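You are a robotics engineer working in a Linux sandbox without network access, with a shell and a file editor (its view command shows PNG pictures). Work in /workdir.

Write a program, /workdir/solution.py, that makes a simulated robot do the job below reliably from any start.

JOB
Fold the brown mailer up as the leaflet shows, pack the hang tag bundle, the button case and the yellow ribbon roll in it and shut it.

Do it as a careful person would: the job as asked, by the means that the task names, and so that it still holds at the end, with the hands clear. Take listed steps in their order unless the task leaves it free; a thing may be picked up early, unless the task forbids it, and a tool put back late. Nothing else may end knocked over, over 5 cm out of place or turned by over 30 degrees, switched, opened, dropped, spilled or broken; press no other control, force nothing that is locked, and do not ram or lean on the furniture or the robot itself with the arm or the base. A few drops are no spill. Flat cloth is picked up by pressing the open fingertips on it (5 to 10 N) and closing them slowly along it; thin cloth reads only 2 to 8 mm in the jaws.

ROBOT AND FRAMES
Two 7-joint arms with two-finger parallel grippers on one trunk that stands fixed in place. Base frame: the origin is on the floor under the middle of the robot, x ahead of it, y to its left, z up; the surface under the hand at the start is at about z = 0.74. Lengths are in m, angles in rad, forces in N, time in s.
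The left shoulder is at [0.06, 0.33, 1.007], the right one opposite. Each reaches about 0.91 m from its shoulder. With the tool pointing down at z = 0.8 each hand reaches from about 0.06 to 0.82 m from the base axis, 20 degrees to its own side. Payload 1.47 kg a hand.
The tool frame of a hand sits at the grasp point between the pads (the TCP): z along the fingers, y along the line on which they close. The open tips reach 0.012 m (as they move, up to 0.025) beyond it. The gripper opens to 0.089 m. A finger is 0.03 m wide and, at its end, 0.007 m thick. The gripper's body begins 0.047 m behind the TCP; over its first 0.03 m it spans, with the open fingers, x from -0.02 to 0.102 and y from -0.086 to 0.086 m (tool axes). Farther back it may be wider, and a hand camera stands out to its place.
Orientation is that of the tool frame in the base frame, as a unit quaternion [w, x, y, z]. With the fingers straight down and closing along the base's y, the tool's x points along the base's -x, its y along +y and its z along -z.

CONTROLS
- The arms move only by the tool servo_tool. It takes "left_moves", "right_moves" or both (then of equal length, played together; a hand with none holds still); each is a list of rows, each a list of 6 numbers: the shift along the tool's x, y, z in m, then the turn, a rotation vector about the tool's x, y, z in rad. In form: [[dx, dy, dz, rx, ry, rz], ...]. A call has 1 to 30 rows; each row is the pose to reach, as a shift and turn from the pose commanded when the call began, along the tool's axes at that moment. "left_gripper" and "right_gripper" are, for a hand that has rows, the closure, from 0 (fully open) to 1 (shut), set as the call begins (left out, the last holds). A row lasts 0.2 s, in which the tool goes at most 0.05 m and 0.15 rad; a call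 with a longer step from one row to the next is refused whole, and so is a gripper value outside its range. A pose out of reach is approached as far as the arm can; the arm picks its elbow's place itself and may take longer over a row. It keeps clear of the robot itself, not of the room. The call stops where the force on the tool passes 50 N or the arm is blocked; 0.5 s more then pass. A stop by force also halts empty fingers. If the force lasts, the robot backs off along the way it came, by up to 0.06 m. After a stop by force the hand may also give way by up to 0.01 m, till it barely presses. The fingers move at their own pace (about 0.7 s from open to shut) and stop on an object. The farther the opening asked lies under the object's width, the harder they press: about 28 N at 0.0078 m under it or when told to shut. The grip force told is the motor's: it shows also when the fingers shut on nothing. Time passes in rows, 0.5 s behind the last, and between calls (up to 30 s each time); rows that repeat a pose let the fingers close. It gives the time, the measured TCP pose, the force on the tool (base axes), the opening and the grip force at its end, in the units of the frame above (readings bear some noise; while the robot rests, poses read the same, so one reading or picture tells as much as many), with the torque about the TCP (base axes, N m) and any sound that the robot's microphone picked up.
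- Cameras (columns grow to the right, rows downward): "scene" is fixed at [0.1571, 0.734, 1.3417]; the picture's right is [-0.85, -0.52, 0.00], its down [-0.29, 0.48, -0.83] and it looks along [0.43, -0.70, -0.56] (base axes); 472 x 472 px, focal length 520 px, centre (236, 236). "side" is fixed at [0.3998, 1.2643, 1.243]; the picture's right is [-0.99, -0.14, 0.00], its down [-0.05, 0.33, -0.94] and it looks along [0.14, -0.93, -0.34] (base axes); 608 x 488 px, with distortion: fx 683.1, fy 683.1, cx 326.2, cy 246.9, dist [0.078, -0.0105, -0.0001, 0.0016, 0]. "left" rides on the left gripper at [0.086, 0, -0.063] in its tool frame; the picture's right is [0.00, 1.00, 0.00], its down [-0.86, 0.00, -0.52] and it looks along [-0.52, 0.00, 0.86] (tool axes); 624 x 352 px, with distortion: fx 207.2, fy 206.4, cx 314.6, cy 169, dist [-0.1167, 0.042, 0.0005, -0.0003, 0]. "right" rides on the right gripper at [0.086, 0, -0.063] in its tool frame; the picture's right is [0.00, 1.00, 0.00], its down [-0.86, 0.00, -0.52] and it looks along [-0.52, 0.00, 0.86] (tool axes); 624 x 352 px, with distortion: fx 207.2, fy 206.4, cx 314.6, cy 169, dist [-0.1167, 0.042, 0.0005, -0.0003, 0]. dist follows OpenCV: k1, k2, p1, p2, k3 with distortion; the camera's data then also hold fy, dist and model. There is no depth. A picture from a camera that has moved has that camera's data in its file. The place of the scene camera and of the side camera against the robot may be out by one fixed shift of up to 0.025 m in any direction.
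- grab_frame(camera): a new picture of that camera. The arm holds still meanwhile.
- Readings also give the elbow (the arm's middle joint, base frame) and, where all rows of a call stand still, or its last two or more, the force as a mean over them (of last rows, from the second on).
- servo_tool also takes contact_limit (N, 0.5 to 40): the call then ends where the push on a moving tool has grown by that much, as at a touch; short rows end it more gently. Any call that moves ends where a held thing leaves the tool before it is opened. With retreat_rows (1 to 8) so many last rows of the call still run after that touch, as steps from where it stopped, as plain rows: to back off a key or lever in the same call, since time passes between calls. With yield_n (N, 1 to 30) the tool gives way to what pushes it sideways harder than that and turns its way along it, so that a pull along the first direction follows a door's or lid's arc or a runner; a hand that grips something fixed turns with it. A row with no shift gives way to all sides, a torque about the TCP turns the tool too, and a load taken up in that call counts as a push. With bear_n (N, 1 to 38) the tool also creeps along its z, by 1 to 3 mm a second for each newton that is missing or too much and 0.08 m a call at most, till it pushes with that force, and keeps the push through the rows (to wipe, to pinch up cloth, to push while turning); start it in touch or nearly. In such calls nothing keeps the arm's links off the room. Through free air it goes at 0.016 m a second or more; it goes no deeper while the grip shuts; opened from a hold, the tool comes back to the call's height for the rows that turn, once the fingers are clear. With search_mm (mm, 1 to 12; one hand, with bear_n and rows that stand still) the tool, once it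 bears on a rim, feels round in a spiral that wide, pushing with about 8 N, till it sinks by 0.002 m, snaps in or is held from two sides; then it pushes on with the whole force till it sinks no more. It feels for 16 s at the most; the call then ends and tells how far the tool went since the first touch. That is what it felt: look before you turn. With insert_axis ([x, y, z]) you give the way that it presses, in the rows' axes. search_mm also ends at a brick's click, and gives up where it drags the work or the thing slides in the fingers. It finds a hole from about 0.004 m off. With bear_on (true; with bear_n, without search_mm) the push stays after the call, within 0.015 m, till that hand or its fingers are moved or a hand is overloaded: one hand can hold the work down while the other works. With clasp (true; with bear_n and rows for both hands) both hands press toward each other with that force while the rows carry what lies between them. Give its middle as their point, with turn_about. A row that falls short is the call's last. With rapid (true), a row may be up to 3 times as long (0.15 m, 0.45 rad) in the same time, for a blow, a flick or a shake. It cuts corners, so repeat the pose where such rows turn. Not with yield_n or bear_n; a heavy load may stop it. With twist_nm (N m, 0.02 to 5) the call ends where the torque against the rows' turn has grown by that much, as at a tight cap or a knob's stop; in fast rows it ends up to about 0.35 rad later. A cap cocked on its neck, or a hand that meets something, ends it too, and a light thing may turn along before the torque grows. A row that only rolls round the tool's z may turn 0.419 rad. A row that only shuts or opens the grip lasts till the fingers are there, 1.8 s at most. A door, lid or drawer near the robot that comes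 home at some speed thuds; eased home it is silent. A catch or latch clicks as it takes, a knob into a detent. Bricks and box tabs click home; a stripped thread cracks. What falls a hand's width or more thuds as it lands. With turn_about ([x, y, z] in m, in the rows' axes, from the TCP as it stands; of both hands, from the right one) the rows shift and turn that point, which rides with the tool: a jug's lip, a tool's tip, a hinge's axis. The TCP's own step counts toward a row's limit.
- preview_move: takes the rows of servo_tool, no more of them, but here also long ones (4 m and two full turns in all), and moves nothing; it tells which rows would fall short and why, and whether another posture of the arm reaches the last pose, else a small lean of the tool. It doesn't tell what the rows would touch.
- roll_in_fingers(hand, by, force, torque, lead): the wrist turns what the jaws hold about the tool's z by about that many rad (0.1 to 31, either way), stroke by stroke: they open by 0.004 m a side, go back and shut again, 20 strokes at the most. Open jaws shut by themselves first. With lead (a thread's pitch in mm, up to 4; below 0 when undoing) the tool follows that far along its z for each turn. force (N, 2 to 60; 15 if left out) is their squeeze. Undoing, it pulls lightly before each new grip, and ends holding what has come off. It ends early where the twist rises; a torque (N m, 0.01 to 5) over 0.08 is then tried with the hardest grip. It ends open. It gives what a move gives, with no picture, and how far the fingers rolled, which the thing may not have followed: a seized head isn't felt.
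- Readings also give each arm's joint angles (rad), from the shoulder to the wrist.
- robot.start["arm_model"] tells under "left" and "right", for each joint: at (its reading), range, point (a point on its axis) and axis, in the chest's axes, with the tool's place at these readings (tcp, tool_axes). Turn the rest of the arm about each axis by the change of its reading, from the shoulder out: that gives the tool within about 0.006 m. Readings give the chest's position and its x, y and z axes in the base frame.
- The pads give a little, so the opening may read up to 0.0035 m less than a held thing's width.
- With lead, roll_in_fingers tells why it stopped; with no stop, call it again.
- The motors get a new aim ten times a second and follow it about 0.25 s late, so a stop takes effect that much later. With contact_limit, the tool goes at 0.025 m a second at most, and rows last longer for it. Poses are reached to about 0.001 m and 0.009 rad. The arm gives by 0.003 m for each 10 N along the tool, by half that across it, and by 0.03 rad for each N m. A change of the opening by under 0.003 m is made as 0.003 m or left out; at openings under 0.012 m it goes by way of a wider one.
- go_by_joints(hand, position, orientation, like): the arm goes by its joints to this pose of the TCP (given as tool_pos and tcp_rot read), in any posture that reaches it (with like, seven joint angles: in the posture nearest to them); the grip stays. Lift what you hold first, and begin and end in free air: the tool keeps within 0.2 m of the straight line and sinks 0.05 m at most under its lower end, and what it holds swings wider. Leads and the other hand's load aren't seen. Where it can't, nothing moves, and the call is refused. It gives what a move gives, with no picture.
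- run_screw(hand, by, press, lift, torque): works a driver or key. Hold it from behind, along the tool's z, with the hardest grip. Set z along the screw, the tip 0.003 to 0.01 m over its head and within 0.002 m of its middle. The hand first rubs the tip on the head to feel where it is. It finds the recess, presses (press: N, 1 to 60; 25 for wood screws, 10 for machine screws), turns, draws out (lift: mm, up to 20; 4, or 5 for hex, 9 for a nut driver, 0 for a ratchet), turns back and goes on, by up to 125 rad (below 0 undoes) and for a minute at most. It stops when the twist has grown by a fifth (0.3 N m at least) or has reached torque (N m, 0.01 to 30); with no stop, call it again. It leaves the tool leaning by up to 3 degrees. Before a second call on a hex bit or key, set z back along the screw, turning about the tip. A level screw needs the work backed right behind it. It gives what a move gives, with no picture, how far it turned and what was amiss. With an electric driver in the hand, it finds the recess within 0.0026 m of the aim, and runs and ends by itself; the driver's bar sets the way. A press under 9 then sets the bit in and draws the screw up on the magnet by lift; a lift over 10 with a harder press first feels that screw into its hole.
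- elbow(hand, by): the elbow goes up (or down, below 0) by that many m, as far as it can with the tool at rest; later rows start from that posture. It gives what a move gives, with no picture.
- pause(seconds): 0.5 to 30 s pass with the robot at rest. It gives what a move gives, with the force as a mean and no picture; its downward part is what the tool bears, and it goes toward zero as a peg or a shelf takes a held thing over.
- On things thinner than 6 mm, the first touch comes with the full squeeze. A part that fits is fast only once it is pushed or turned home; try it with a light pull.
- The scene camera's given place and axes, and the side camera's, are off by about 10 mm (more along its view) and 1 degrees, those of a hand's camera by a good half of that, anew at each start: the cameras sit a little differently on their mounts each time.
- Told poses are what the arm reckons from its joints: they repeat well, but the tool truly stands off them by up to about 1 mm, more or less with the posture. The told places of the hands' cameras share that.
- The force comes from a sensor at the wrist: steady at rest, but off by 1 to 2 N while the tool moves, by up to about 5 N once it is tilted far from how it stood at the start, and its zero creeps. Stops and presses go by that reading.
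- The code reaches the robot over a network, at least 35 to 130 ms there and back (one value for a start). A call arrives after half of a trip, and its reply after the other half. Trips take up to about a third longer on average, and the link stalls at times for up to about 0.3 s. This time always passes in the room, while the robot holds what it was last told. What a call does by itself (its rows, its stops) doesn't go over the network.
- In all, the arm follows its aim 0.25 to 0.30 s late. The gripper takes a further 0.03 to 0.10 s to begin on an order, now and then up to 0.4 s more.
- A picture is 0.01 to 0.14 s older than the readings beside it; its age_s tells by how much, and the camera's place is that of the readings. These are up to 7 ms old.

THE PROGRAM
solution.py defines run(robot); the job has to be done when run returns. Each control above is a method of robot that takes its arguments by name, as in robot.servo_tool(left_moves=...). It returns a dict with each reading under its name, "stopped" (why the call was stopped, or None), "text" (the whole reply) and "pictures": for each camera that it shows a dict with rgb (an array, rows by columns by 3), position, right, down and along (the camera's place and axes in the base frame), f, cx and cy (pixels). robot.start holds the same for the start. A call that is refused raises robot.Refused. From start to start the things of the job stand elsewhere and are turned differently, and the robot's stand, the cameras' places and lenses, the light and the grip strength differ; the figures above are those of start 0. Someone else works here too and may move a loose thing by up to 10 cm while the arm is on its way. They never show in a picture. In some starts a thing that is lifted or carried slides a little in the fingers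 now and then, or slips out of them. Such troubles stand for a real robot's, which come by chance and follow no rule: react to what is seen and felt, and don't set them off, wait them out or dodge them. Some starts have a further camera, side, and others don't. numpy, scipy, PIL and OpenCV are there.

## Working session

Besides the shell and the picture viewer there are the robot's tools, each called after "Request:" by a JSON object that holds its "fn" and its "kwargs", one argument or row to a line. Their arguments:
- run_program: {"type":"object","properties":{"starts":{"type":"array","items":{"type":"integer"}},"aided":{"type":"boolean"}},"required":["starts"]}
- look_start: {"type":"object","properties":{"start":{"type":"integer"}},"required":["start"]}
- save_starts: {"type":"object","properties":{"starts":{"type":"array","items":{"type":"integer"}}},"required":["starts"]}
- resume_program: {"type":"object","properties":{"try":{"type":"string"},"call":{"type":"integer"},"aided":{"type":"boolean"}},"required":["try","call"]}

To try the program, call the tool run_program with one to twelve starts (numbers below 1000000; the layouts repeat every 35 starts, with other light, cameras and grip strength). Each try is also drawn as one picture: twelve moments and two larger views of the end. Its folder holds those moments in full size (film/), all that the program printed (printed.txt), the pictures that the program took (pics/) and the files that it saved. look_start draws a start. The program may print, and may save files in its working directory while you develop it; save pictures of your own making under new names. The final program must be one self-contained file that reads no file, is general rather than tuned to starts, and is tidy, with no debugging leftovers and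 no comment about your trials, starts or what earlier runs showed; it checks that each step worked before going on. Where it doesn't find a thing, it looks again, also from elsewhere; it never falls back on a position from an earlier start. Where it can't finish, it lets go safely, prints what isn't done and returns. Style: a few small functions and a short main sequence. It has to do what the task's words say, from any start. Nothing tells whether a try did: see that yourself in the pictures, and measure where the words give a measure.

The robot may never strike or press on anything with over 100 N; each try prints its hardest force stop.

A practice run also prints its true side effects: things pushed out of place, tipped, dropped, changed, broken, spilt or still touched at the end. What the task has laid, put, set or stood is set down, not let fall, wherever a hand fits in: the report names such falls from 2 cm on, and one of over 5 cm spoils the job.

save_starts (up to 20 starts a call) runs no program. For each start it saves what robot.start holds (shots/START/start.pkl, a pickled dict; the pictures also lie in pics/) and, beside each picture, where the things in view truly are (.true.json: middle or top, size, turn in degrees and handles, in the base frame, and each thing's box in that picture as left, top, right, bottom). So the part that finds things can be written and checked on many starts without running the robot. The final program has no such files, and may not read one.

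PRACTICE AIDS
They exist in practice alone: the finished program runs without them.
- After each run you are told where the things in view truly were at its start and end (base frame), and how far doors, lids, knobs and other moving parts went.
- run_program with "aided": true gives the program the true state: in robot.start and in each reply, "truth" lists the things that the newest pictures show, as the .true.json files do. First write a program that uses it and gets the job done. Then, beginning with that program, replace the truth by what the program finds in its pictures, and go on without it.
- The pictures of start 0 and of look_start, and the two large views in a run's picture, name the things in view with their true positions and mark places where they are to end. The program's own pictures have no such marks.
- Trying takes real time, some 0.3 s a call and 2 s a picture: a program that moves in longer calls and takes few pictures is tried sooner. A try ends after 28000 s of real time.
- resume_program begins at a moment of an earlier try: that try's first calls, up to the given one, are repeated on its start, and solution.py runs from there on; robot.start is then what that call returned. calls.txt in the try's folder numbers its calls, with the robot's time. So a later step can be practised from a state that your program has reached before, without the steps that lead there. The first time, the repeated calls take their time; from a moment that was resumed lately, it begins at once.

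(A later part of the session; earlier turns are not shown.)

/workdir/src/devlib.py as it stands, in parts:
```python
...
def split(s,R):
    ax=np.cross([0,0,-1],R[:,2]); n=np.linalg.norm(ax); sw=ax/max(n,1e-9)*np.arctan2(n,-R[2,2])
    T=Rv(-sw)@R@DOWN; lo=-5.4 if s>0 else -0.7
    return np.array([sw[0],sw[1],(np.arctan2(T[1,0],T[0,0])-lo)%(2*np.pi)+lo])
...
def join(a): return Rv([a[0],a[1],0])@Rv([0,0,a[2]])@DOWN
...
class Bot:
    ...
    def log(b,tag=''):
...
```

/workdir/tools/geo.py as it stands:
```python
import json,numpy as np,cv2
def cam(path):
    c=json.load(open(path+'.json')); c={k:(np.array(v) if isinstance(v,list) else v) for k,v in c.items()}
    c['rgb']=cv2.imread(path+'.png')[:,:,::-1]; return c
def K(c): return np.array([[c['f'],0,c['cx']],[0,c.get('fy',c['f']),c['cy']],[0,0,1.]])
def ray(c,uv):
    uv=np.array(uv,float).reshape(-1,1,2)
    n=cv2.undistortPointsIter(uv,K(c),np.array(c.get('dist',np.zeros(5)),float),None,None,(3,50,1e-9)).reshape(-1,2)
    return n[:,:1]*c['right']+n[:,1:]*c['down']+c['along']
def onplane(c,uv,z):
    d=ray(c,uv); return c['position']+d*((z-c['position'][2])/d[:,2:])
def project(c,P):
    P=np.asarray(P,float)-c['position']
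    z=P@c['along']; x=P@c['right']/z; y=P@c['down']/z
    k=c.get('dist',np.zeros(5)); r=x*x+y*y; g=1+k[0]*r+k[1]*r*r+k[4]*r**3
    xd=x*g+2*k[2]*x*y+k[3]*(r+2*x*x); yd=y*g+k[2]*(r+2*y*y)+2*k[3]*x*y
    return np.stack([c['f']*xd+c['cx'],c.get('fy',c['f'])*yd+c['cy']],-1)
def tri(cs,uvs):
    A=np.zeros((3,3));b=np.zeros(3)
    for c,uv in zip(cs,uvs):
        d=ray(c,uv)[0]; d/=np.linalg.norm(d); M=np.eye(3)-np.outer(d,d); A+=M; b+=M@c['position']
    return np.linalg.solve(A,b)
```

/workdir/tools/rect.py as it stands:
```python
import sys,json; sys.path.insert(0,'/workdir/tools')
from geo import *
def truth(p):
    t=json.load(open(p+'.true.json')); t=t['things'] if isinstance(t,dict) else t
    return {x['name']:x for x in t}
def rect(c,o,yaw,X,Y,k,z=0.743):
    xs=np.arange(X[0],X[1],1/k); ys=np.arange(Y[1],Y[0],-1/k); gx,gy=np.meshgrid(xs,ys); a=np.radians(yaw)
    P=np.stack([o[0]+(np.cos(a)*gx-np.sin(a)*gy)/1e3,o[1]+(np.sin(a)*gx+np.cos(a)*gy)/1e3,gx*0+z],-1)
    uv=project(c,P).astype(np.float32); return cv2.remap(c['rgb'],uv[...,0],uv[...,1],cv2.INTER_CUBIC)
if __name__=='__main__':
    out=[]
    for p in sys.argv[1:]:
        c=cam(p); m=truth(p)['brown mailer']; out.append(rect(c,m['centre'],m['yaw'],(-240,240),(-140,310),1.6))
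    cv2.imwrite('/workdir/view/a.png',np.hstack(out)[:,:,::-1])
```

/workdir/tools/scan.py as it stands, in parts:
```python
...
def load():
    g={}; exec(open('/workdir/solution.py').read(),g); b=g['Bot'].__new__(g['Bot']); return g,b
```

View /workdir/view/a.png

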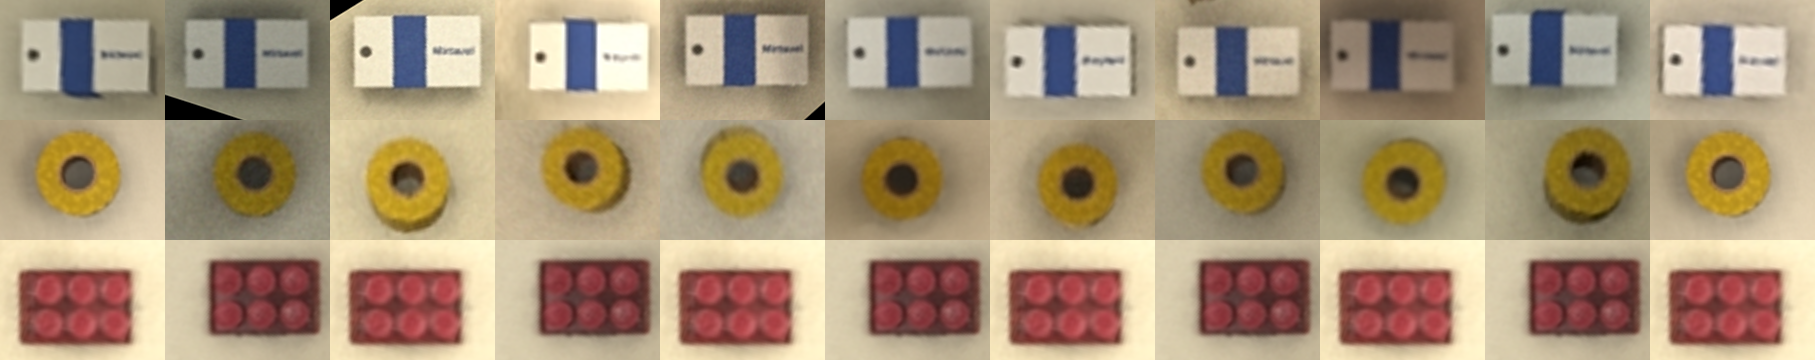

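```bash
mkdir -p /workdir/parts && cd /workdir/parts && cat > 1_base.py <<'EOF'
"""Fold a roll-end mailer, pack three things in it and shut it.

Lengths are in mm, angles in degrees and heights count from the table top.
Side -1 is left and +1 is right. A pose is a pair (place, rotation matrix).
The mailer's own frame lies on the table under the middle of its base, with y
toward the lid and x toward the right wall.
"""
import cv2
import numpy as np
from scipy.ndimage import map_coordinates
from scipy.optimize import least_squares
from scipy.spatial.transform import Rotation

HAND = {-1: 'left', 1: 'right'}
X, Y, Z = np.eye(3)
TABLE = 740 * Z
OPEN = 89
SAFE_HEIGHT = 270
TRIES = 3


class Trouble(Exception):
    """Something did not go as it should."""


# ------------------------------------------------------------------ geometry

def cs(angle):
    return np.cos(np.radians(angle)), np.sin(np.radians(angle))


def wrap(angle, middle=0, period=360):
    return (angle - middle + period / 2) % period - period / 2 + middle


def rot(vector):
    """The turn about a vector by its length in degrees."""
    return cv2.Rodrigues(np.radians(vector))[0]


def heading(azimuth):
    return np.array([*cs(azimuth), 0])


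def bearing(vector):
    return np.degrees(np.arctan2(vector[1], vector[0]))


def lean(tilt, azimuth):
    """Where the fingers point when the hand leans toward an azimuth."""
    c, s = cs(tilt)
    return -s * heading(azimuth) - c * Z


def axes(fingers, camera):
    """The tool's axes, from the way the fingers point and the camera's side."""
    x = camera - fingers * (camera @ fingers)
    x = x / np.linalg.norm(x)
    return np.stack([x, np.cross(fingers, x), fingers], axis=1)


def tip(width=0, x=0, y=0):
    """A point at the finger ends, in tool axes; they draw back as they open."""
    return np.array([x, y, np.sqrt(55 ** 2 - (width / 2 - 9) ** 2) - 29.8])


def shoulder(side):
    return np.array([60, -330 * side, 267])


def stretch(side, pose):
    """The way from the shoulder to the wrist."""
    return pose[0] - 247 * pose[1][:, 2] - shoulder(side)


def raised(pose, by):
    return pose[0] + by * Z, pose[1]


def drawn_back(pose, by):
    return pose[0] - by * pose[1][:, 2], pose[1]


def aloft(pose, height=SAFE_HEIGHT):
    return raised(pose, max(0, height - pose[0][2]))


# -------------------------------------------------------------------- motion

def swing_and_twist(side, rotation):
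    """A rotation as numbers that can be blended within the wrist's range."""
    axis = np.cross(-Z, rotation[:, 2])
    size = np.linalg.norm(axis)
    swing = axis / max(size, 1e-9) * np.degrees(np.arctan2(size, -rotation[2, 2]))
    twist = bearing(rot(-swing) @ rotation[:, 0])
    return np.array([*swing[:2], wrap(twist, 45 * side)])


def blend(side, a, b, share):
    turn = (1 - share) * swing_and_twist(side, a[1]) + share * swing_and_twist(side, b[1])
    return a[0] + share * (b[0] - a[0]), rot(turn * (1, 1, 0)) @ axes(-Z, heading(turn[2]))


def rows_needed(side, a, b, step, turn):
    change = swing_and_twist(side, b[1]) - swing_and_twist(side, a[1])
    angle = np.linalg.norm(change[:2]) + abs(change[2])
    return int(max(np.linalg.norm(b[0] - a[0]) / step, angle / turn)) + 1


def fill_in(start, stations, step, turn):
    """Short rows through a list of stations, each of which is {side: pose}."""
    rows = []
    for a, b in zip([start] + stations, stations):
        n = max(rows_needed(s, a[s], b[s], step, turn) for s in b)
        rows += [{s: blend(s, a[s], b[s], (i + 1) / n) for s in b} for i in range(n)]
    return rows


def off_shoulder(side, pose):
    """Push a pose forward if it would fold the arm too tightly."""
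    x, y, z = stretch(side, pose)
    room = 240 ** 2 - y * y - z * z
    return (pose[0] + max(0, np.sqrt(room) - x) * X, pose[1]) if room > 0 else pose


class Arms:
    """Moves the two hands through poses given in the base frame."""

    def __init__(self, robot):
        self.robot = robot
        self.reading = dict(robot.start)
        self.aim = {s: self.pose(s) for s in HAND}
        self.clicks = 0

    def call(self, control, **arguments):
        try:
            reply = getattr(self.robot, control)(**arguments)
        except self.robot.Refused as refusal:
            raise Trouble(f'the robot refused a call: {refusal}')
        self.reading.update(reply)
        self.clicks += str(reply.get('heard')).count('click')
        return reply

    def pose(self, side):
        place = 1000 * np.array(self.reading[HAND[side] + '_tool_pos']) - TABLE
        return place, Rotation.from_quat(np.roll(self.reading[HAND[side] + '_tcp_rot'], -1)).as_matrix()

    def width(self, side):
        return 1000 * self.reading[HAND[side] + '_gripper_width']

    def push(self, side):
        """How hard the hand presses down, in N."""
        return self.reading[HAND[side] + '_wrist_force'][2]

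    def shifted(self, side, by):
        return self.aim[side][0] + by, self.aim[side][1]

    def move(self, paths, step=36, turn=7.5, grip=None, wait=0, touch=None):
        """Follow {side: pose or list of poses}; True if a touch ended the move.

        step and turn limit each row of 0.2 s, grip is {side: opening}, wait
        counts the rows at rest that follow and touch is a force in N.
        """
        paths = {**{s: self.aim[s] for s in grip or {}}, **paths}
        paths = {s: p if isinstance(p, list) else [p] for s, p in paths.items()}
        stations = [{s: p[min(i, len(p) - 1)] for s, p in paths.items()}
                    for i in range(max(map(len, paths.values())))]
        *way, end = fill_in(self.aim, stations, step, turn)
        rows = [{s: off_shoulder(s, p) for s, p in row.items()} for row in way] + [end] * (wait + 1)
        options = {HAND[s] + '_gripper': float(np.interp(w, (0, 45, OPEN), (1, 0.5, 0)))
                   for s, w in (grip or {}).items()}
        if touch:
            options['contact_limit'] = touch
        while rows:
            rows = fill_in(self.aim, rows, 49, 8.4)
            batch, rows = rows[:20], rows[20:]
            stop = self.play(batch, options)
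            if stop and 'left the tool' in stop:
                gaps = [sum(np.linalg.norm(p[0] - self.aim[s][0]) for s, p in row.items()) for row in batch]
                rows = batch[np.argmin(gaps):] + rows
            elif stop and touch and 'contact' in stop:
                return True
            elif stop:
                raise Trouble(f'a move was cut short: {stop}')
        return False

    def play(self, rows, options):
        """Send one batch of rows; tells why it stopped, if it did."""
        moves = {}
        for s in rows[0]:
            place, back = self.aim[s][0], self.aim[s][1].T
            moves[HAND[s] + '_moves'] = [
                np.r_[back @ (row[s][0] - place) / 1000, Rotation.from_matrix(back @ row[s][1]).as_rotvec()].tolist()
                for row in rows]
        reply = self.call('servo_tool', **moves, **options)
        stop = reply['stopped'] or ('out of reach' if 'out of reach' in reply['text'] else None)
        self.aim.update({s: self.pose(s) for s in rows[0]} if stop else rows[-1])
        return stop

    def grip(self, openings):
        self.move({}, grip=openings, wait=4)

    def enter(self, poses, grip=None, height=SAFE_HEIGHT):
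        """Come down to these poses from above."""
        self.move({s: [aloft(p, height), p] for s, p in poses.items()}, grip=grip)

    def take_posture(self, side, joints):
        """Bring the arm near these joint angles, with the hand where it is."""
        if np.abs(np.subtract(self.reading[HAND[side] + '_joint angles'], joints))[[0, 2, 4]].max() < 0.25:
            return
        place, rotation = self.aim[side]
        reply = self.call('go_by_joints', hand=HAND[side], position=((place + TABLE) / 1000).tolist(),
                          orientation=np.roll(Rotation.from_matrix(rotation).as_quat(), 1).tolist(), like=joints)
        if reply['stopped']:
            self.aim[side] = self.pose(side)
            raise Trouble(f'a change of posture was cut short: {reply["stopped"]}')

    def withdraw(self, spot, sides=HAND):
        """Lift the hands clear, open, with their cameras facing a spot from both sides."""
        middle = np.array([np.clip(spot[0], 420, 560), np.clip(spot[1], -60, 110), 360])
        self.move({s: aloft(self.aim[s]) for s in sides})
        self.move({s: (middle - 140 * s * Y, axes(-Z, -s * Y)) for s in sides}, grip={s: OPEN for s in sides})
        for s in sides:
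            self.take_posture(s, [0.41, -0.02, 0, 1.69, 0, 1.48, 1.99])

    def let_go(self):
        """Ease the fingers off whatever they hold and back away from it."""
        self.grip({s: min(OPEN, self.width(s) + 16) for s in HAND})
        low = [s for s in HAND if self.aim[s][0][2] < SAFE_HEIGHT]
        if low:
            self.move({s: drawn_back(self.aim[s], 70) for s in low}, step=12)


EOF
cat > 2_model.py <<'EOF'
# ---------------------------------------------------------- the mailer's shape

def panel_table():
    """name: (parent, way out from the crease, the crease's distance, outline on the flat blank)."""
    def both(half):
        return half + [(-x, y) for x, y in half[::-1]]

    table = {
        'base': (None, Y, 0, both([(93.3, -59), (93.3, 59)])),
        'front wall': ('base', -Y, 59, both([(90, -59), (90, -122)])),
        'back wall': ('base', Y, 59, both([(90, 59), (90, 122)])),
        'lid': ('back wall', Y, 122, both([(82, 122), (82, 236.5)])),
        'tuck flap': ('lid', Y, 236.5, both([(77, 236.5), (77, 272), (71, 287), (56, 292.7)])),
    }
    ear = [(90, 61), (139, 61), (142.5, 65), (142.5, 105), (118, 119), (90, 120.5)]
    for s, side in HAND.items():
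        for name, parent, crease, outline in (
                ('front ear', 'front wall', 90, [(x, -y) for x, y in ear]),
                ('back ear', 'back wall', 90, ear),
                ('outer wall', 'base', 93.3, [(93.3, -59), (156.3, -59), (156.3, 59), (93.3, 59)]),
                ('wall top', f'{side} outer wall', 156.3, [(156.3, -57), (163, -57), (163, 57), (156.3, 57)]),
                ('inner wall', f'{side} wall top', 163, [(163, -56), (223, -52), (223, 52), (163, 56)]),
                ('lid wing', 'lid', 82, [(82, 123), (110, 135), (130, 160), (139, 175), (139, 210), (82, 228)])):
            table[f'{side} {name}'] = (parent, s * X, crease, [(s * x, y) for x, y in outline])
    return table


def rim_points(outline):
    """Points all round a panel, on each of its two faces."""
    corners = np.array(outline, float)
    ring = np.vstack([np.linspace(a, b, int(np.linalg.norm(b - a) / 9) + 1, endpoint=False)
                      for a, b in zip(corners, np.roll(corners, -1, axis=0))])
    return np.vstack([np.c_[ring, np.full(len(ring), z)] for z in (0, 3)])


PANELS = panel_table()
RIMS = {name: rim_points(panel[3]) for name, panel in PANELS.items()}
FACE_ENDS = np.cumsum([len(rim) // 2 for rim in RIMS.values() for _ in range(2)])[:-1]


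class Mailer:
    """Where the mailer is and how far each of its creases is folded."""

    def __init__(self, x, y, yaw, folds=None):
        self.place, self.yaw = np.array([x, y, 0.0]), yaw
        self.turn = rot(yaw * Z)
        self.folds = {**dict.fromkeys(list(PANELS)[1:], 0.0), **(folds or {})}

    def moved(self, shift=(0, 0), turn=0, folds=None):
        return Mailer(*(self.place[:2] + shift), self.yaw + turn, {**self.folds, **(folds or {})})

    def points(self):
        """The rims of all panels in the base frame."""
        frames = {'base': (self.turn, self.place)}
        for name, angle in self.folds.items():
            parent, way, distance, _ = PANELS[name]
            turn, place = frames[parent]
            fold = rot(angle * (way[1] * X - way[0] * Y))
            crease = distance * way + 1.5 * Z
            frames[name] = turn @ fold, place + turn @ (crease - fold @ crease)
        return np.vstack([RIMS[name] @ turn.T + place for name, (turn, place) in frames.items()])

    def pose(self, point, fingers, camera, tool=tip()):
        """The hand pose that puts a point of the tool on a point of the mailer's frame."""
        rotation = self.turn @ axes(fingers, camera)
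        return self.place + self.turn @ point - rotation @ tool, rotation

    def is_near(self, other, distance, angle):
        return np.linalg.norm(self.place - other.place) < distance and abs(wrap(self.yaw - other.yaw)) < angle


EOF
cat > 3_vision.py <<'EOF'
# -------------------------------------------------------------------- vision

# name: (width across the jaws, area of its colour in mm2, bounds of log R/G, bounds of log G/B)
THINGS = {
    'button case': (52, 3900, (0.42, 3), (-0.4, 0.35)),
    'hang tag bundle': (47, 1100, (-2, 0), (-2, -0.2)),
    'yellow ribbon roll': (54, 2200, (-0.1, 0.45), (0.8, 5)),
}
THING_HEIGHT = 16
FINGER = np.array([(x, y, z) for x in (-22, 22) for y, z in ((38, 17), (58, 17), (20, -47), (100, -47))])
PALM = np.array([(x, y, -44) for x in (-20, 42) for y in (-100, 100)])


class View:
    """An undistorted picture from a hand's camera."""

    def __init__(self, picture, hand, mount):
        self.lens = np.array([[picture['f'], 0, picture['cx']], [0, picture['fy'], picture['cy']], [0, 0, 1]])
        rgb = cv2.undistort(np.ascontiguousarray(picture['rgb']), self.lens, np.array(picture['dist'], float))
        red, green, blue = np.log(cv2.GaussianBlur(np.float32(rgb), (0, 0), 0.7) + 3).transpose(2, 0, 1)
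        self.redness, self.yellowness, self.brownness = red - green, green - blue, red - blue
        self.place = 1000 * np.array(picture['position']) - TABLE
        self.axes = np.array([picture['right'], picture['down'], picture['along']]).T
        self.mount = mount
        hidden = np.uint8(rgb.max(axis=2) < 25)
        for part in (FINGER, FINGER * (1, -1, 1), PALM):
            cv2.fillConvexPoly(hidden, cv2.convexHull(np.int32(self.project(part @ hand[1].T + hand[0]))), 1)
        self.clear = hidden == 0

    def camera(self):
        """The camera's place and axes, corrected for how it sits on its mount."""
        return self.place + self.axes @ self.mount[:3], self.axes @ rot(self.mount[3:])

    def project(self, points):
        place, turn = self.camera()
        rays = (points - place) @ turn @ self.lens.T
        return rays[..., :2] / np.maximum(rays[..., 2:], 10)

    def ground(self, height=0):
        """For each pixel, the (x, y) at which its ray comes down to a height."""
        place, turn = self.camera()
        rows, columns = np.indices(self.clear.shape)
        rays = np.dstack([columns, rows, np.ones_like(rows)]) @ np.linalg.inv(self.lens).T @ turn.T
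        return place[:2] + rays[..., :2] * (height - place[2]) / np.minimum(rays[..., 2:], -1e-3)

    def find_card(self, edge):
        """Mark the card, in the part of the picture that has the table behind it."""
        self.spots = self.ground()
        x, y = self.spots.transpose(2, 0, 1)
        self.known = self.clear & (x > edge + 10) & (x < edge + 430) & (abs(y - 40) < 500)
        coloured = np.uint8((self.redness > 0.42) | (self.yellowness > 0.7))
        self.known &= cv2.dilate(coloured, np.ones((7, 7))) == 0
        if self.known.sum() < 5000:
            raise Trouble('the table is not in view')
        level = np.percentile(self.brownness[self.known], 97) - 0.17
        fine = np.uint8(cv2.resize(self.brownness, None, fx=3, fy=3, interpolation=cv2.INTER_CUBIC) > level)
        fine = cv2.morphologyEx(fine, cv2.MORPH_CLOSE, np.ones((5, 5)))
        outside, inside = (cv2.distanceTransform(m, cv2.DIST_L2, 5) for m in (1 - fine, fine))
        self.distance = cv2.GaussianBlur(outside - inside, (0, 0), 1.5) / 3
        self.card = self.known & (fine[1::3, 1::3] > 0)

    def silhouette(self, pixels, zoom=1):
        mask = np.zeros(np.multiply(self.clear.shape, zoom), np.uint8)
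        for face in np.split(np.int32(16 * (zoom * (pixels + 0.5) - 0.5)), FACE_ENDS):
            cv2.fillPoly(mask, [face], 1, shift=4)
        return mask

    def expected(self, points):
        return self.known & (self.silhouette(self.project(points)) > 0)

    def contour(self, points):
        """Which points lie on the outline of the silhouette, where it can be seen."""
        pixels = self.project(points)
        inner = cv2.erode(self.silhouette(pixels, 3), np.ones((5, 5)))
        known = cv2.erode(np.uint8(self.known), np.ones((5, 5)))
        return (sample(inner, 3 * pixels + 1, 0) == 0) & (sample(known, pixels, 0) > 0)

    def find_thing(self, name, edge, height=THING_HEIGHT):
        """(place, bearing of the long side) of a thing, or None."""
        _, area, reds, yellows = THINGS[name]
        spots = self.ground(height - 3)
        mask = self.clear & (reds[0] < self.redness) & (self.redness < reds[1])
        mask &= (yellows[0] < self.yellowness) & (self.yellowness < yellows[1])
        mask &= (abs(spots[..., 0] - edge - 230) < 250) & (abs(spots[..., 1] - 20) < 640)
        count, labels = cv2.connectedComponents(cv2.morphologyEx(np.uint8(mask), cv2.MORPH_CLOSE, np.ones((3, 3))))
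        hulls = [cv2.convexHull(np.float32(spots[labels == i])) for i in range(1, count)]
        hulls = [hull for hull in hulls if 0.5 < cv2.contourArea(hull) / area < 2.2]
        if not hulls:
            return None
        middle, (a, b), angle = cv2.minAreaRect(max(hulls, key=cv2.contourArea))
        # Of the tag bundle it is the band that shows, which runs across it.
        return np.array([*middle, 0]), angle + 90 * ((a < b) != (name == 'hang tag bundle'))


def sample(image, pixels, order=1):
    return map_coordinates(image, [pixels[..., 1], pixels[..., 0]], order=order, mode='nearest')


def find_edge(views):
    """The x of the table's front edge, where the pale top meets the brown floor."""
    xs = np.arange(190, 540.0)
    grid = np.stack(np.meshgrid(xs, np.arange(-400, 450.0, 10), [0]), axis=-1)[:, :, 0]
    steps = []
    for view in views:
        near, far = view.project(grid - 5 * X), view.project(grid + 5 * X)
        seen = (near >= 0).all(axis=-1) & (sample(np.uint8(view.clear), far, 0) > 0)
        steps.append(seen * np.clip(sample(view.brownness, near) - sample(view.brownness, far), -0.3, 0.3))
    profile = np.mean(steps, axis=(0, 1))
    if profile.max() < 0.03:
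        raise Trouble('the edge of the table is not in view')
    peak = (abs(xs - xs[profile.argmax()]) < 10) * np.maximum(profile - profile.max() / 2, 0)
    return xs @ peak / peak.sum()


def overlap(box, views):
    """How well the mailer's silhouette covers the card in the pictures, from 0 to 1."""
    points = box.points()
    pairs = [(view.expected(points), view.card) for view in views]
    return sum((a & b).sum() for a, b in pairs) / max(1, sum((a | b).sum() for a, b in pairs))


def centred(box, views):
    """Shift the mailer till its silhouette has the same middle as the card."""
    seen = np.vstack([view.spots[view.card] for view in views])
    for _ in range(3):
        points = box.points()
        drawn = np.vstack([view.spots[view.expected(points)] for view in views])
        if len(seen) and len(drawn):
            box = box.moved(seen.mean(axis=0) - drawn.mean(axis=0))
    return box


def refine(box, views, loose=(), mounts=()):
    """Fit the mailer's place and folds, and any camera mounts, to the card's outline."""
    names = [n for n, angle in box.folds.items() if n in loose or abs(angle) > 1]
    spread = np.r_[50, 50, 20, 0.5, [15 if n in loose else 2 for n in names], [5, 5, 5, 0.7, 0.7, 0.7] * len(mounts)]

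    def model(values):
        for mount, value in zip(mounts, values[4 + len(names):].reshape(-1, 6)):
            mount[:] = value
        return box.moved(values[:2], values[2], {n: box.folds[n] + v for n, v in zip(names, values[4:])})

    def misses(values, contours, scale):
        points = model(values).points()
        miss = np.concatenate([sample(view.distance, 3 * view.project(points[on]) + 1)
                               for view, on in zip(views, contours)]) - values[3]
        return np.r_[miss / np.hypot(1, miss / scale), values / spread]

    values = np.zeros(len(spread))
    for scale in (8, 4, 2, 1, 1):
        contours = [view.contour(model(values).points()) for view in views]
        values = least_squares(misses, values, x_scale=spread, max_nfev=8, args=(contours, scale)).x
    return model(values)


def locate(box, views, loose=(), turns=range(-45, 46, 15)):
    """Find the mailer anew, however it was shifted and its loose creases turned out."""
    best = refine(box, views, loose)
    if overlap(best, views) > 0.93:
        return best
    guess = max([best] + [centred(box.moved(turn=t), views) for t in turns], key=lambda b: overlap(b, views))
    for name in 2 * list(loose):
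        options = [guess] + [guess.moved(folds={name: angle}) for angle in range(0, 121, 15)]
        guess = max(options, key=lambda b: overlap(b, views) + 0.003 * (b is options[0]))
    return max(best, refine(guess, views, loose), key=lambda b: overlap(b, views))


class Job:
    """The arms and all that is known of the table."""

    def __init__(self, robot):
        self.arms = Arms(robot)
        self.mounts = {s: np.zeros(6) for s in HAND}
        self.box = self.edge = None
        self.things = {}
        self.packed = []

    def view(self, side):
        picture = self.arms.call('grab_frame', camera=HAND[side])['pictures'][HAND[side]]
        return View(picture, self.arms.pose(side), self.mounts[side])

    def card_views(self):
        views = [self.view(s) for s in HAND]
        for view in views:
            view.find_card(self.edge)
        return views

    def survey(self):
        """Find the table's edge, the flat blank and the things, and calibrate the cameras on the blank."""
        self.arms.move({s: (np.array([370, -170 * s, 340]), axes(-Z, -X)) for s in HAND}, grip={-1: OPEN, 1: OPEN})
        views = [self.view(s) for s in HAND]
        self.edge = find_edge(views)
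        for view in views:
            view.find_card(self.edge)
        box = locate(Mailer(self.edge + 200, 0, 0), views, turns=range(0, 360, 15))
        self.arms.withdraw(box.place)
        views += self.card_views()
        self.box = refine(box, views, mounts=list(self.mounts.values()))
        if overlap(self.box, views) < 0.93:
            raise Trouble('the flat blank was not found')
        self.edge = find_edge(views)
        for name in THINGS:
            finds = [(view.find_thing(name, self.edge), view.place) for view in views]
            finds = [(np.linalg.norm(found[0] - place), found) for found, place in finds if found]
            self.things[name] = min(finds, key=lambda f: f[0])[1] if finds else None

    def look(self, folds=None):
        """Withdraw and measure the mailer; folds tells which creases were worked and how far."""
        for shift in (0, 70 * X, -70 * X):
            self.arms.withdraw(self.box.place + shift)
            views = self.card_views()
            box = locate(self.box.moved(folds=folds), views, list(folds or {}))
            if overlap(box, views) > 0.8:
                self.box = box
                return
        raise Trouble('the mailer does not look as it should')


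EOF
cat > /workdir/tools/tv.py <<'EOF'
import sys,glob,pickle,time; sys.path.insert(0,'/workdir/tools')
from rect import truth
for f in('1_base','2_model','3_vision'): exec(open(f'/workdir/parts/{f}.py').read())
np.set_printoptions(suppress=True,precision=1,linewidth=200)
def overlay(v,box,rgb):
    im=cv2.resize(rgb[:,:,::-1],None,fx=2,fy=2,interpolation=cv2.INTER_CUBIC); K=cv2.resize(np.uint8(v.known),None,fx=2,fy=2)>0; im[~K]//=2
    d=cv2.resize(v.distance,im.shape[1::-1]); im[(abs(d)<0.3)&K]=(255,0,0)
    P=box.points(); px=v.project(P); on=v.contour(P)
    for p,o in zip(px,on):
        if o: cv2.circle(im,tuple(np.int32(16*(2*p+0.5))),20,(0,0,255),-1,cv2.LINE_AA,4)
    return im
if __name__=='__main__':
  for i in map(int,sys.argv[1:]) if sys.argv[1:] else range(35):
    s=pickle.load(open(f'shots/{i}/start.pkl','rb')); T={}
    for p in glob.glob(f'shots/{i}/pics/*.true.json'): T.update(truth(p[:-10]))
    class R: start=s
    a=Arms(R); M={k:np.zeros(6) for k in HAND}; t0=time.time()
    V=[View(s['pictures'][HAND[k]],a.pose(k),M[k]) for k in HAND]
    try: e=find_edge(V)
    except Trouble: e=280; print('no edge')
    for v in V: v.find_card(e)
    b=locate(Mailer(e+200,0,0),V,turns=range(0,360,15)); o=overlap(b,V); b2=refine(b,V,mounts=list(M.values())); m=T['brown mailer']
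    line=f"{i} e{e:.0f} o{o:.2f} {overlap(b2,V):.3f} d{b2.place[:2]-np.array(m['centre'][:2])*1e3} {wrap(b2.yaw-m['yaw']):.1f} t{time.time()-t0:.1f}"
    for n in THINGS:
        F=[v.find_thing(n,e) for v in V]
        line+=' |'+' '.join('-' if f is None else f"{np.linalg.norm(f[0][:2]-np.array(T[n]['centre'][:2])*1e3):.0f}/{wrap(f[1]-T[n]['yaw'],0,180) if 'rib' not in n else 0:.0f}" for f in F)
    print(line)
    if sys.argv[1:]: cv2.imwrite('view/a.png',np.vstack([overlay(v,b2,cv2.undistort(s['pictures'][HAND[k]]['rgb'],v.lens,s['pictures'][HAND[k]]['dist'])) for v,k in zip(V,HAND)]))
EOF
cd /workdir; python3 tools/tv.py; python3 tools/tv.py 1
```

```text
0 e362 o0.94 0.951 d[-5.1 -4.3] -0.6 t2.5 |- 37/-1 |14/-7 12/1 |- 25/0
1 e361 o0.94 0.951 d[-5.9 -0.3] -0.9 t2.2 |20/0 7/-2 |- 13/-0 |17/0 11/0
2 e407 o0.90 0.934 d[7.9 8.7] -2.2 t1.8 |18/-0 32/-26 |9/10 10/-3 |- 4/0
3 e369 o0.92 0.973 d[2.4 2.6] -0.0 t1.6 |5/2 - |13/8 10/-1 |20/0 5/0
4 e307 o0.95 0.977 d[-4.6  1.6] -0.1 t2.7 |10/0 - |10/-2 10/2 |13/0 10/0
5 e535 o0.44 0.454 d[260.6  19. ] -1.0 t1.9 |12/1 - |11/4 6/2 |11/0 6/0
6 e271 o0.94 0.948 d[ 1.1 -1.8] -0.2 t2.4 |14/1 - |7/1 6/0 |- 7/0
7 e436 o0.77 0.763 d[ 148.7 -109.9] 139.4 t2.3 |14/1 - |- - |8/0 6/0
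8 e315 o0.96 0.970 d[1.4 0.6] 0.0 t3.1 |1/0 3/-5 |7/-4 5/0 |7/0 2/0
9 e359 o0.87 0.936 d[-13.6   8.1] 1.7 t2.8 |- 28/1 |- 14/3 |- 9/0
no edge
10 e280 o0.94 0.957 d[3.2 6.5] -1.6 t3.0 |5/-1 - |- 8/1 |- 7/0
11 e413 o0.93 0.938 d[-9.  -3.4] -0.4 t2.8 |20/-2 34/0 |3/11 0/1 |22/0 15/0
no edge
12 e280 o0.95 0.969 d[-6.1  6.4] -0.7 t3.0 |9/0 - |22/18 2/1 |25/0 6/0
13 e326 o0.86 0.893 d[-5.   5.9] 0.3 t2.6 |10/1 11/2 |- 18/1 |- 22/0
14 e538 o0.46 0.466 d[191.6 -76.2] 57.2 t2.0 |- - |- - |24/0 4/0
no edge
15 e280 o0.87 0.950 d[12.8 -7.3] 4.1 t3.2 |19/3 2/3 |- - |- 13/0
16 e357 o0.97 0.976 d[-6.3  2.9] 0.9 t3.2 |- - |- 6/-3 |14/0 3/0
no edge
17 e280 o0.90 0.974 d[ 3.  -4.9] 1.4 t3.0 |5/0 16/1 |- 2/0 |- 8/0
18 e365 o0.94 0.972 d[ 3.6 -1.1] 0.2 t2.5 |6/-1 - |16/2 9/-1 |- 2/0
19 e317 o0.94 0.970 d[-0.1 -0.8] 0.5 t2.7 |12/-0 12/-1 |12/1 6/0 |3/0 0/0
20 e315 o0.88 0.962 d[14.5 -7.3] 2.4 t2.3 |2/2 17/4 |22/2 19/-0 |- 11/0
21 e316 o0.92 0.975 d[ 2.7 -3.7] -0.5 t2.5 |6/-0 13/-0 |2/4 3/-0 |5/0 6/0
22 e369 o0.97 0.966 d[ 1.8 -5.8] 0.1 t2.4 |- - |6/-10 3/2 |- 5/0
no edge
23 e280 o0.93 0.955 d[-3.5  4.8] -0.7 t2.3 |3/-3 - |16/9 12/-1 |23/0 9/0
no edge
24 e280 o0.92 0.971 d[-4.5 -2.3] -0.3 t2.5 |6/-1 - |- 13/-1 |24/0 8/0
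25 e266 o0.92 0.949 d[-7.1 -1.3] -0.3 t3.2 |16/-1 17/-2 |8/-0 10/1 |- 24/0
26 e415 o0.95 0.965 d[ 0.9 -2.8] -0.1 t3.0 |7/-0 34/18 |- 9/-5 |16/0 3/0
27 e314 o0.96 0.969 d[-0.   0.8] -0.7 t2.9 |8/-0 13/-1 |12/-8 8/0 |- 15/0
28 e312 o0.95 0.958 d[-4.8 -4.5] -0.7 t2.2 |11/-0 20/-0 |10/1 9/0 |- 12/0
29 e316 o0.93 0.963 d[-3.  -4.3] 0.5 t2.8 |19/0 25/-3 |4/1 5/1 |- 8/0
30 e366 o0.90 0.951 d[-1.9  7.1] -0.9 t2.4 |7/0 - |19/-7 7/-0 |- 2/0
31 e364 o0.92 0.967 d[ 5.  -7.9] 1.4 t2.5 |14/0 - |- 6/-2 |10/0 9/0
32 e461 o0.96 0.973 d[-5.   0.2] -0.1 t2.1 |16/-1 - |10/-4 7/-1 |- 14/0
33 e320 o0.93 0.971 d[ 6.5 -3.7] -0.1 t2.4 |19/0 - |10/14 5/-0 |7/0 5/0
34 e366 o0.93 0.964 d[ 8.8 -7.2] 0.3 t2.3 |5/2 - |- 22/-4 |11/0 20/0
1 e361 o0.94 0.951 d[-5.9 -0.3] -0.9 t2.8 |20/0 7/-2 |- 13/-0 |17/0 11/0
```

View /workdir/view/a.png

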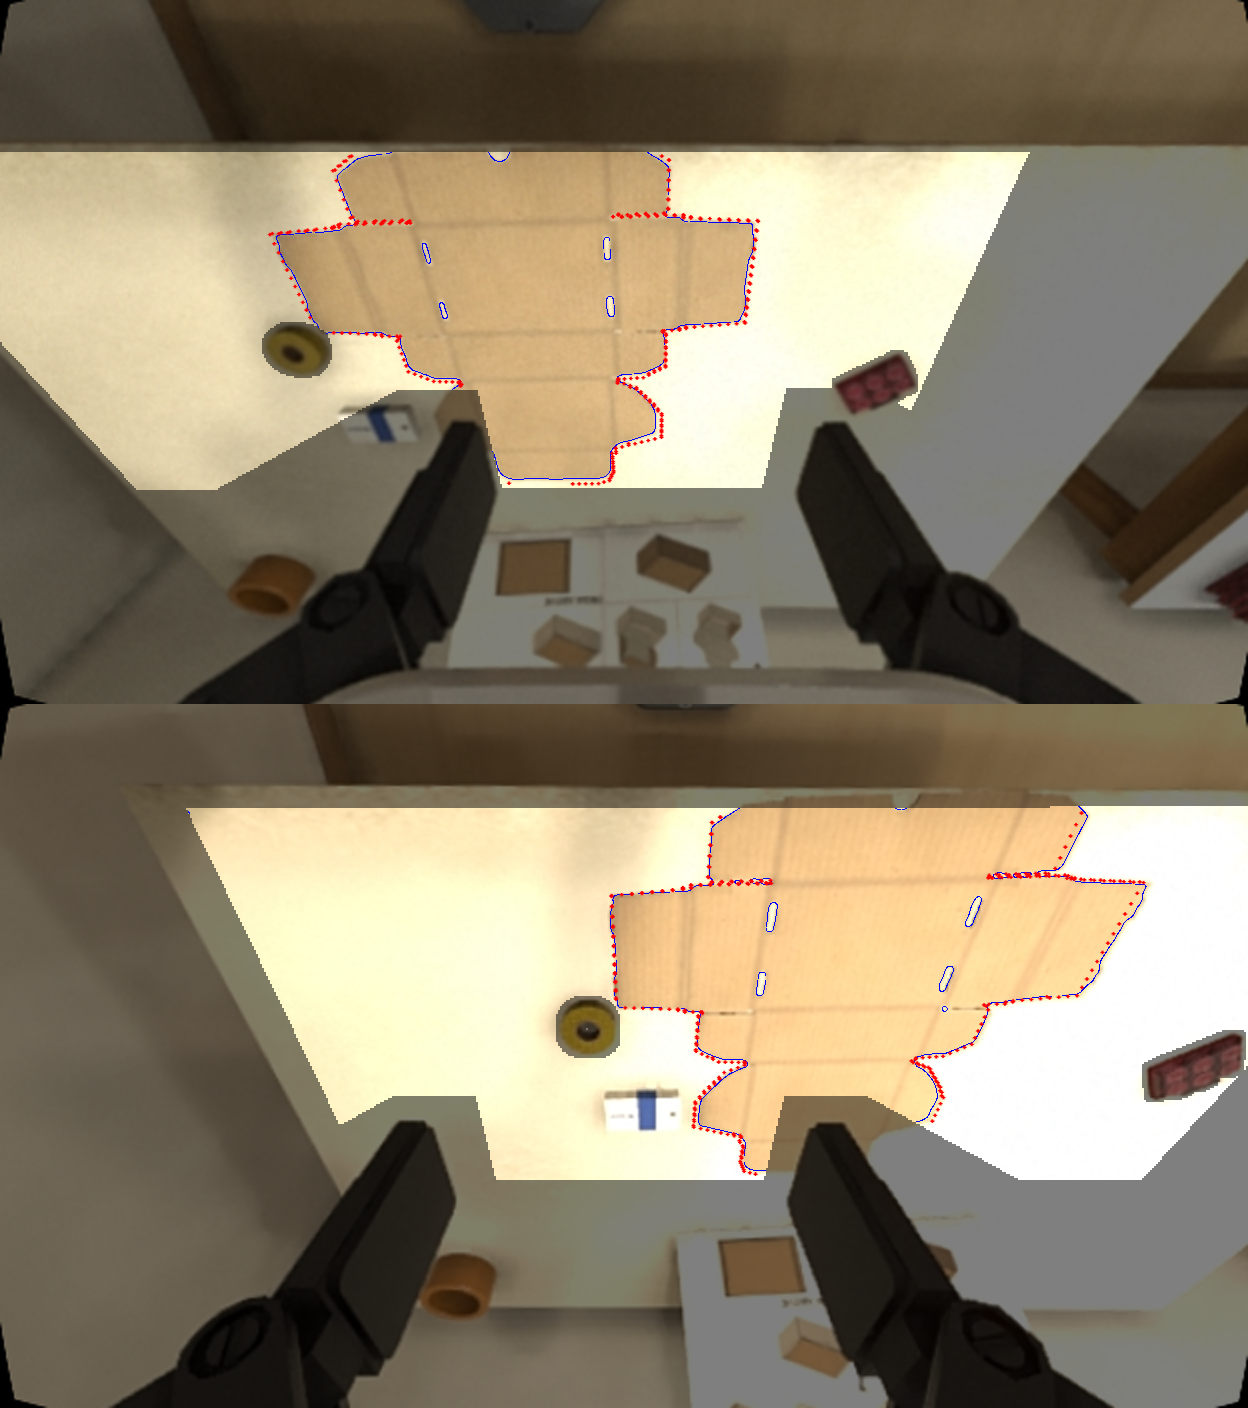

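```bash
cd /workdir && python3 - <<'EOF'
p='parts/3_vision.py'; s=open(p).read()
s=s.replace("""        hidden = np.uint8(rgb.max(axis=2) < 25)
        for part in (FINGER, FINGER * (1, -1, 1), PALM):
            cv2.fillConvexPoly(hidden, cv2.convexHull(np.int32(self.project(part @ hand[1].T + hand[0]))), 1)
        self.clear = hidden == 0
""","""        left, right, palm = (self.covered(part @ hand[1].T + hand[0]) for part in (FINGER, FINGER * (1, -1, 1), PALM))
        dark = rgb.max(axis=2) < 0.42 * np.percentile(rgb.max(axis=2), 75)
        self.clear = cv2.dilate(np.uint8(palm | (left | right) & dark), np.ones((7, 7))) == 0

    def covered(self, corners):
        mask = np.zeros(self.brownness.shape, np.uint8)
        return cv2.fillConvexPoly(mask, cv2.convexHull(np.int32(self.project(corners))), 1) > 0
""")
s=s.replace("fine = cv2.morphologyEx(fine, cv2.MORPH_CLOSE, np.ones((5, 5)))","fine = without_slits(fine)")
s=s.replace("inner = cv2.erode(self.silhouette(pixels, 3), np.ones((5, 5)))","inner = cv2.erode(without_slits(self.silhouette(pixels, 3)), np.ones((5, 5)))")
s=s.replace("""order=order, mode='nearest')
""","""float, order, 'nearest')


def without_slits(mask):
    return cv2.morphologyEx(mask, cv2.MORPH_CLOSE, cv2.getStructuringElement(cv2.MORPH_ELLIPSE, (11, 11)))
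""")
s=s.replace("""    spread = np.r_[50, 50, 20, 0.5, [15 if n in loose else 2 for n in names], [5, 5, 5, 0.7, 0.7, 0.7] * len(mounts)]

    def model(values):
        for mount, value in zip(mounts, values[4 + len(names):].reshape(-1, 6)):
            mount[:] = value
        return box.moved(values[:2], values[2], {n: box.folds[n] + v for n, v in zip(names, values[4:])})

    def misses(values, contours, scale):
        points = model(values).points()
        miss = np.concatenate([sample(view.distance, 3 * view.project(points[on]) + 1)
                               for view, on in zip(views, contours)]) - values[3]
""","""    spread = np.r_[50, 50, 20, [15 if n in loose else 2 for n in names],
                   [5, 5, 5, 0.7, 0.7, 0.7] * len(mounts), [0.3] * len(views)]

    def model(values):
        for mount, value in zip(mounts, values[3 + len(names):-len(views)].reshape(-1, 6)):
            mount[:] = value
        return box.moved(values[:2], values[2], {n: box.folds[n] + v for n, v in zip(names, values[3:])})

    def misses(values, contours, scale):
        points = model(values).points()
        miss = np.concatenate([sample(view.distance, 3 * view.project(points[on]) + 1) - blur
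                               for view, on, blur in zip(views, contours, values[-len(views):])])
""")
open(p,'w').write(s)
EOF
python3 tools/tv.py | cut -c1-50 | paste - - ; python3 tools/tv.py 8
```

```text
0 e362 o0.94 0.974 d[-1.2 -0.3] -0.7 t3.9 |12/-2 2	1 e361 o0.93 0.966 d[ 1.4 -0.7] -0.8 t3.3 |7/0 13/
2 e407 o0.93 0.971 d[-3.  -0.9] 0.3 t3.8 |10/1 31/	3 e369 o0.91 0.971 d[-0.4  0.9] 0.4 t3.2 |9/2 - |1
4 e307 o0.94 0.975 d[-5.   2.7] -0.3 t3.6 |11/0 - 	5 e535 o0.33 0.339 d[251.3  41.8] 27.5 t3.2 |15/-0
6 e271 o0.95 0.967 d[ 5.3 -2.1] -0.5 t3.7 |6/0 - |	7 e436 o0.79 0.794 d[ 106.7 -105.9] 128.8 t3.7 |8/
8 e315 o0.97 0.970 d[ 0.7 -6. ] 0.3 t4.0 |10/1 19/	9 e359 o0.93 0.956 d[-3.3 -2.9] -0.4 t4.0 |- 18/-1
no edge	10 e280 o0.96 0.981 d[2.5 1.9] -0.2 t4.7 |2/-0 - |
11 e413 o0.95 0.969 d[ 1.  -0.9] -0.2 t4.9 |8/-1 1	no edge
12 e280 o0.97 0.970 d[-3.9  0.7] 0.1 t2.1 |9/1 - |	13 e326 o0.87 0.940 d[8.8 1.8] 0.3 t3.8 |8/1 12/1 
14 e538 o0.40 0.389 d[ 196.3 -129.4] 58.1 t3.0 |- 	no edge
15 e280 o0.96 0.979 d[-2.4  1.9] 0.6 t4.3 |11/-1 1	16 e357 o0.97 0.970 d[-5.8  3.4] 1.1 t4.3 |18/-1 -
no edge	17 e280 o0.91 0.974 d[1.9 0.5] 0.7 t4.0 |4/-0 11/0
18 e365 o0.96 0.972 d[-1.1  2.7] -0.1 t4.7 |5/-1 -	19 e317 o0.93 0.973 d[-0.5 -0.9] 0.3 t4.5 |10/-1 1
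20 e315 o0.97 0.979 d[ 0.6 -1.1] -0.2 t4.7 |3/0 15	21 e316 o0.95 0.976 d[ 0.6 -1.4] 0.1 t3.9 |8/0 15/
22 e369 o0.97 0.978 d[ 7.4 -7.4] 0.2 t4.2 |16/-1 -	no edge
23 e280 o0.93 0.968 d[2.8 1.5] -0.5 t4.2 |4/-3 - |	no edge
24 e280 o0.93 0.972 d[ 0.8 -5.2] -0.7 t4.1 |12/-1 	25 e266 o0.91 0.968 d[ 1.1 -0.6] 0.3 t4.0 |5/-0 9/
26 e415 o0.96 0.972 d[1.4 1.3] 0.4 t3.9 |6/0 31/18	27 e314 o0.96 0.970 d[4. 2.] -0.5 t4.2 |4/0 11/0 |
28 e312 o0.96 0.972 d[-2.  -0.9] -0.5 t3.8 |5/-0 1	29 e316 o0.93 0.972 d[-0.3  0.7] 0.3 t4.0 |8/0 15/
30 e366 o0.93 0.972 d[1.4 1.8] -0.3 t3.8 |6/-0 - |	31 e364 o0.96 0.980 d[2.6 3.4] 0.1 t3.8 |2/-1 - |-
32 e461 o0.96 0.974 d[-0.9 -3.1] -0.8 t4.3 |11/-0 	33 e320 o0.93 0.976 d[ 5.5 -1.4] -0.6 t5.5 |12/0 -
34 e366 o0.96 0.979 d[-0.5 -2.3] -0.4 t4.3 |10/2 -	
8 e315 o0.97 0.970 d[ 0.7 -6. ] 0.3 t4.3 |10/1 19/-5 |9/-4 7/0 |1/0 4/0
```

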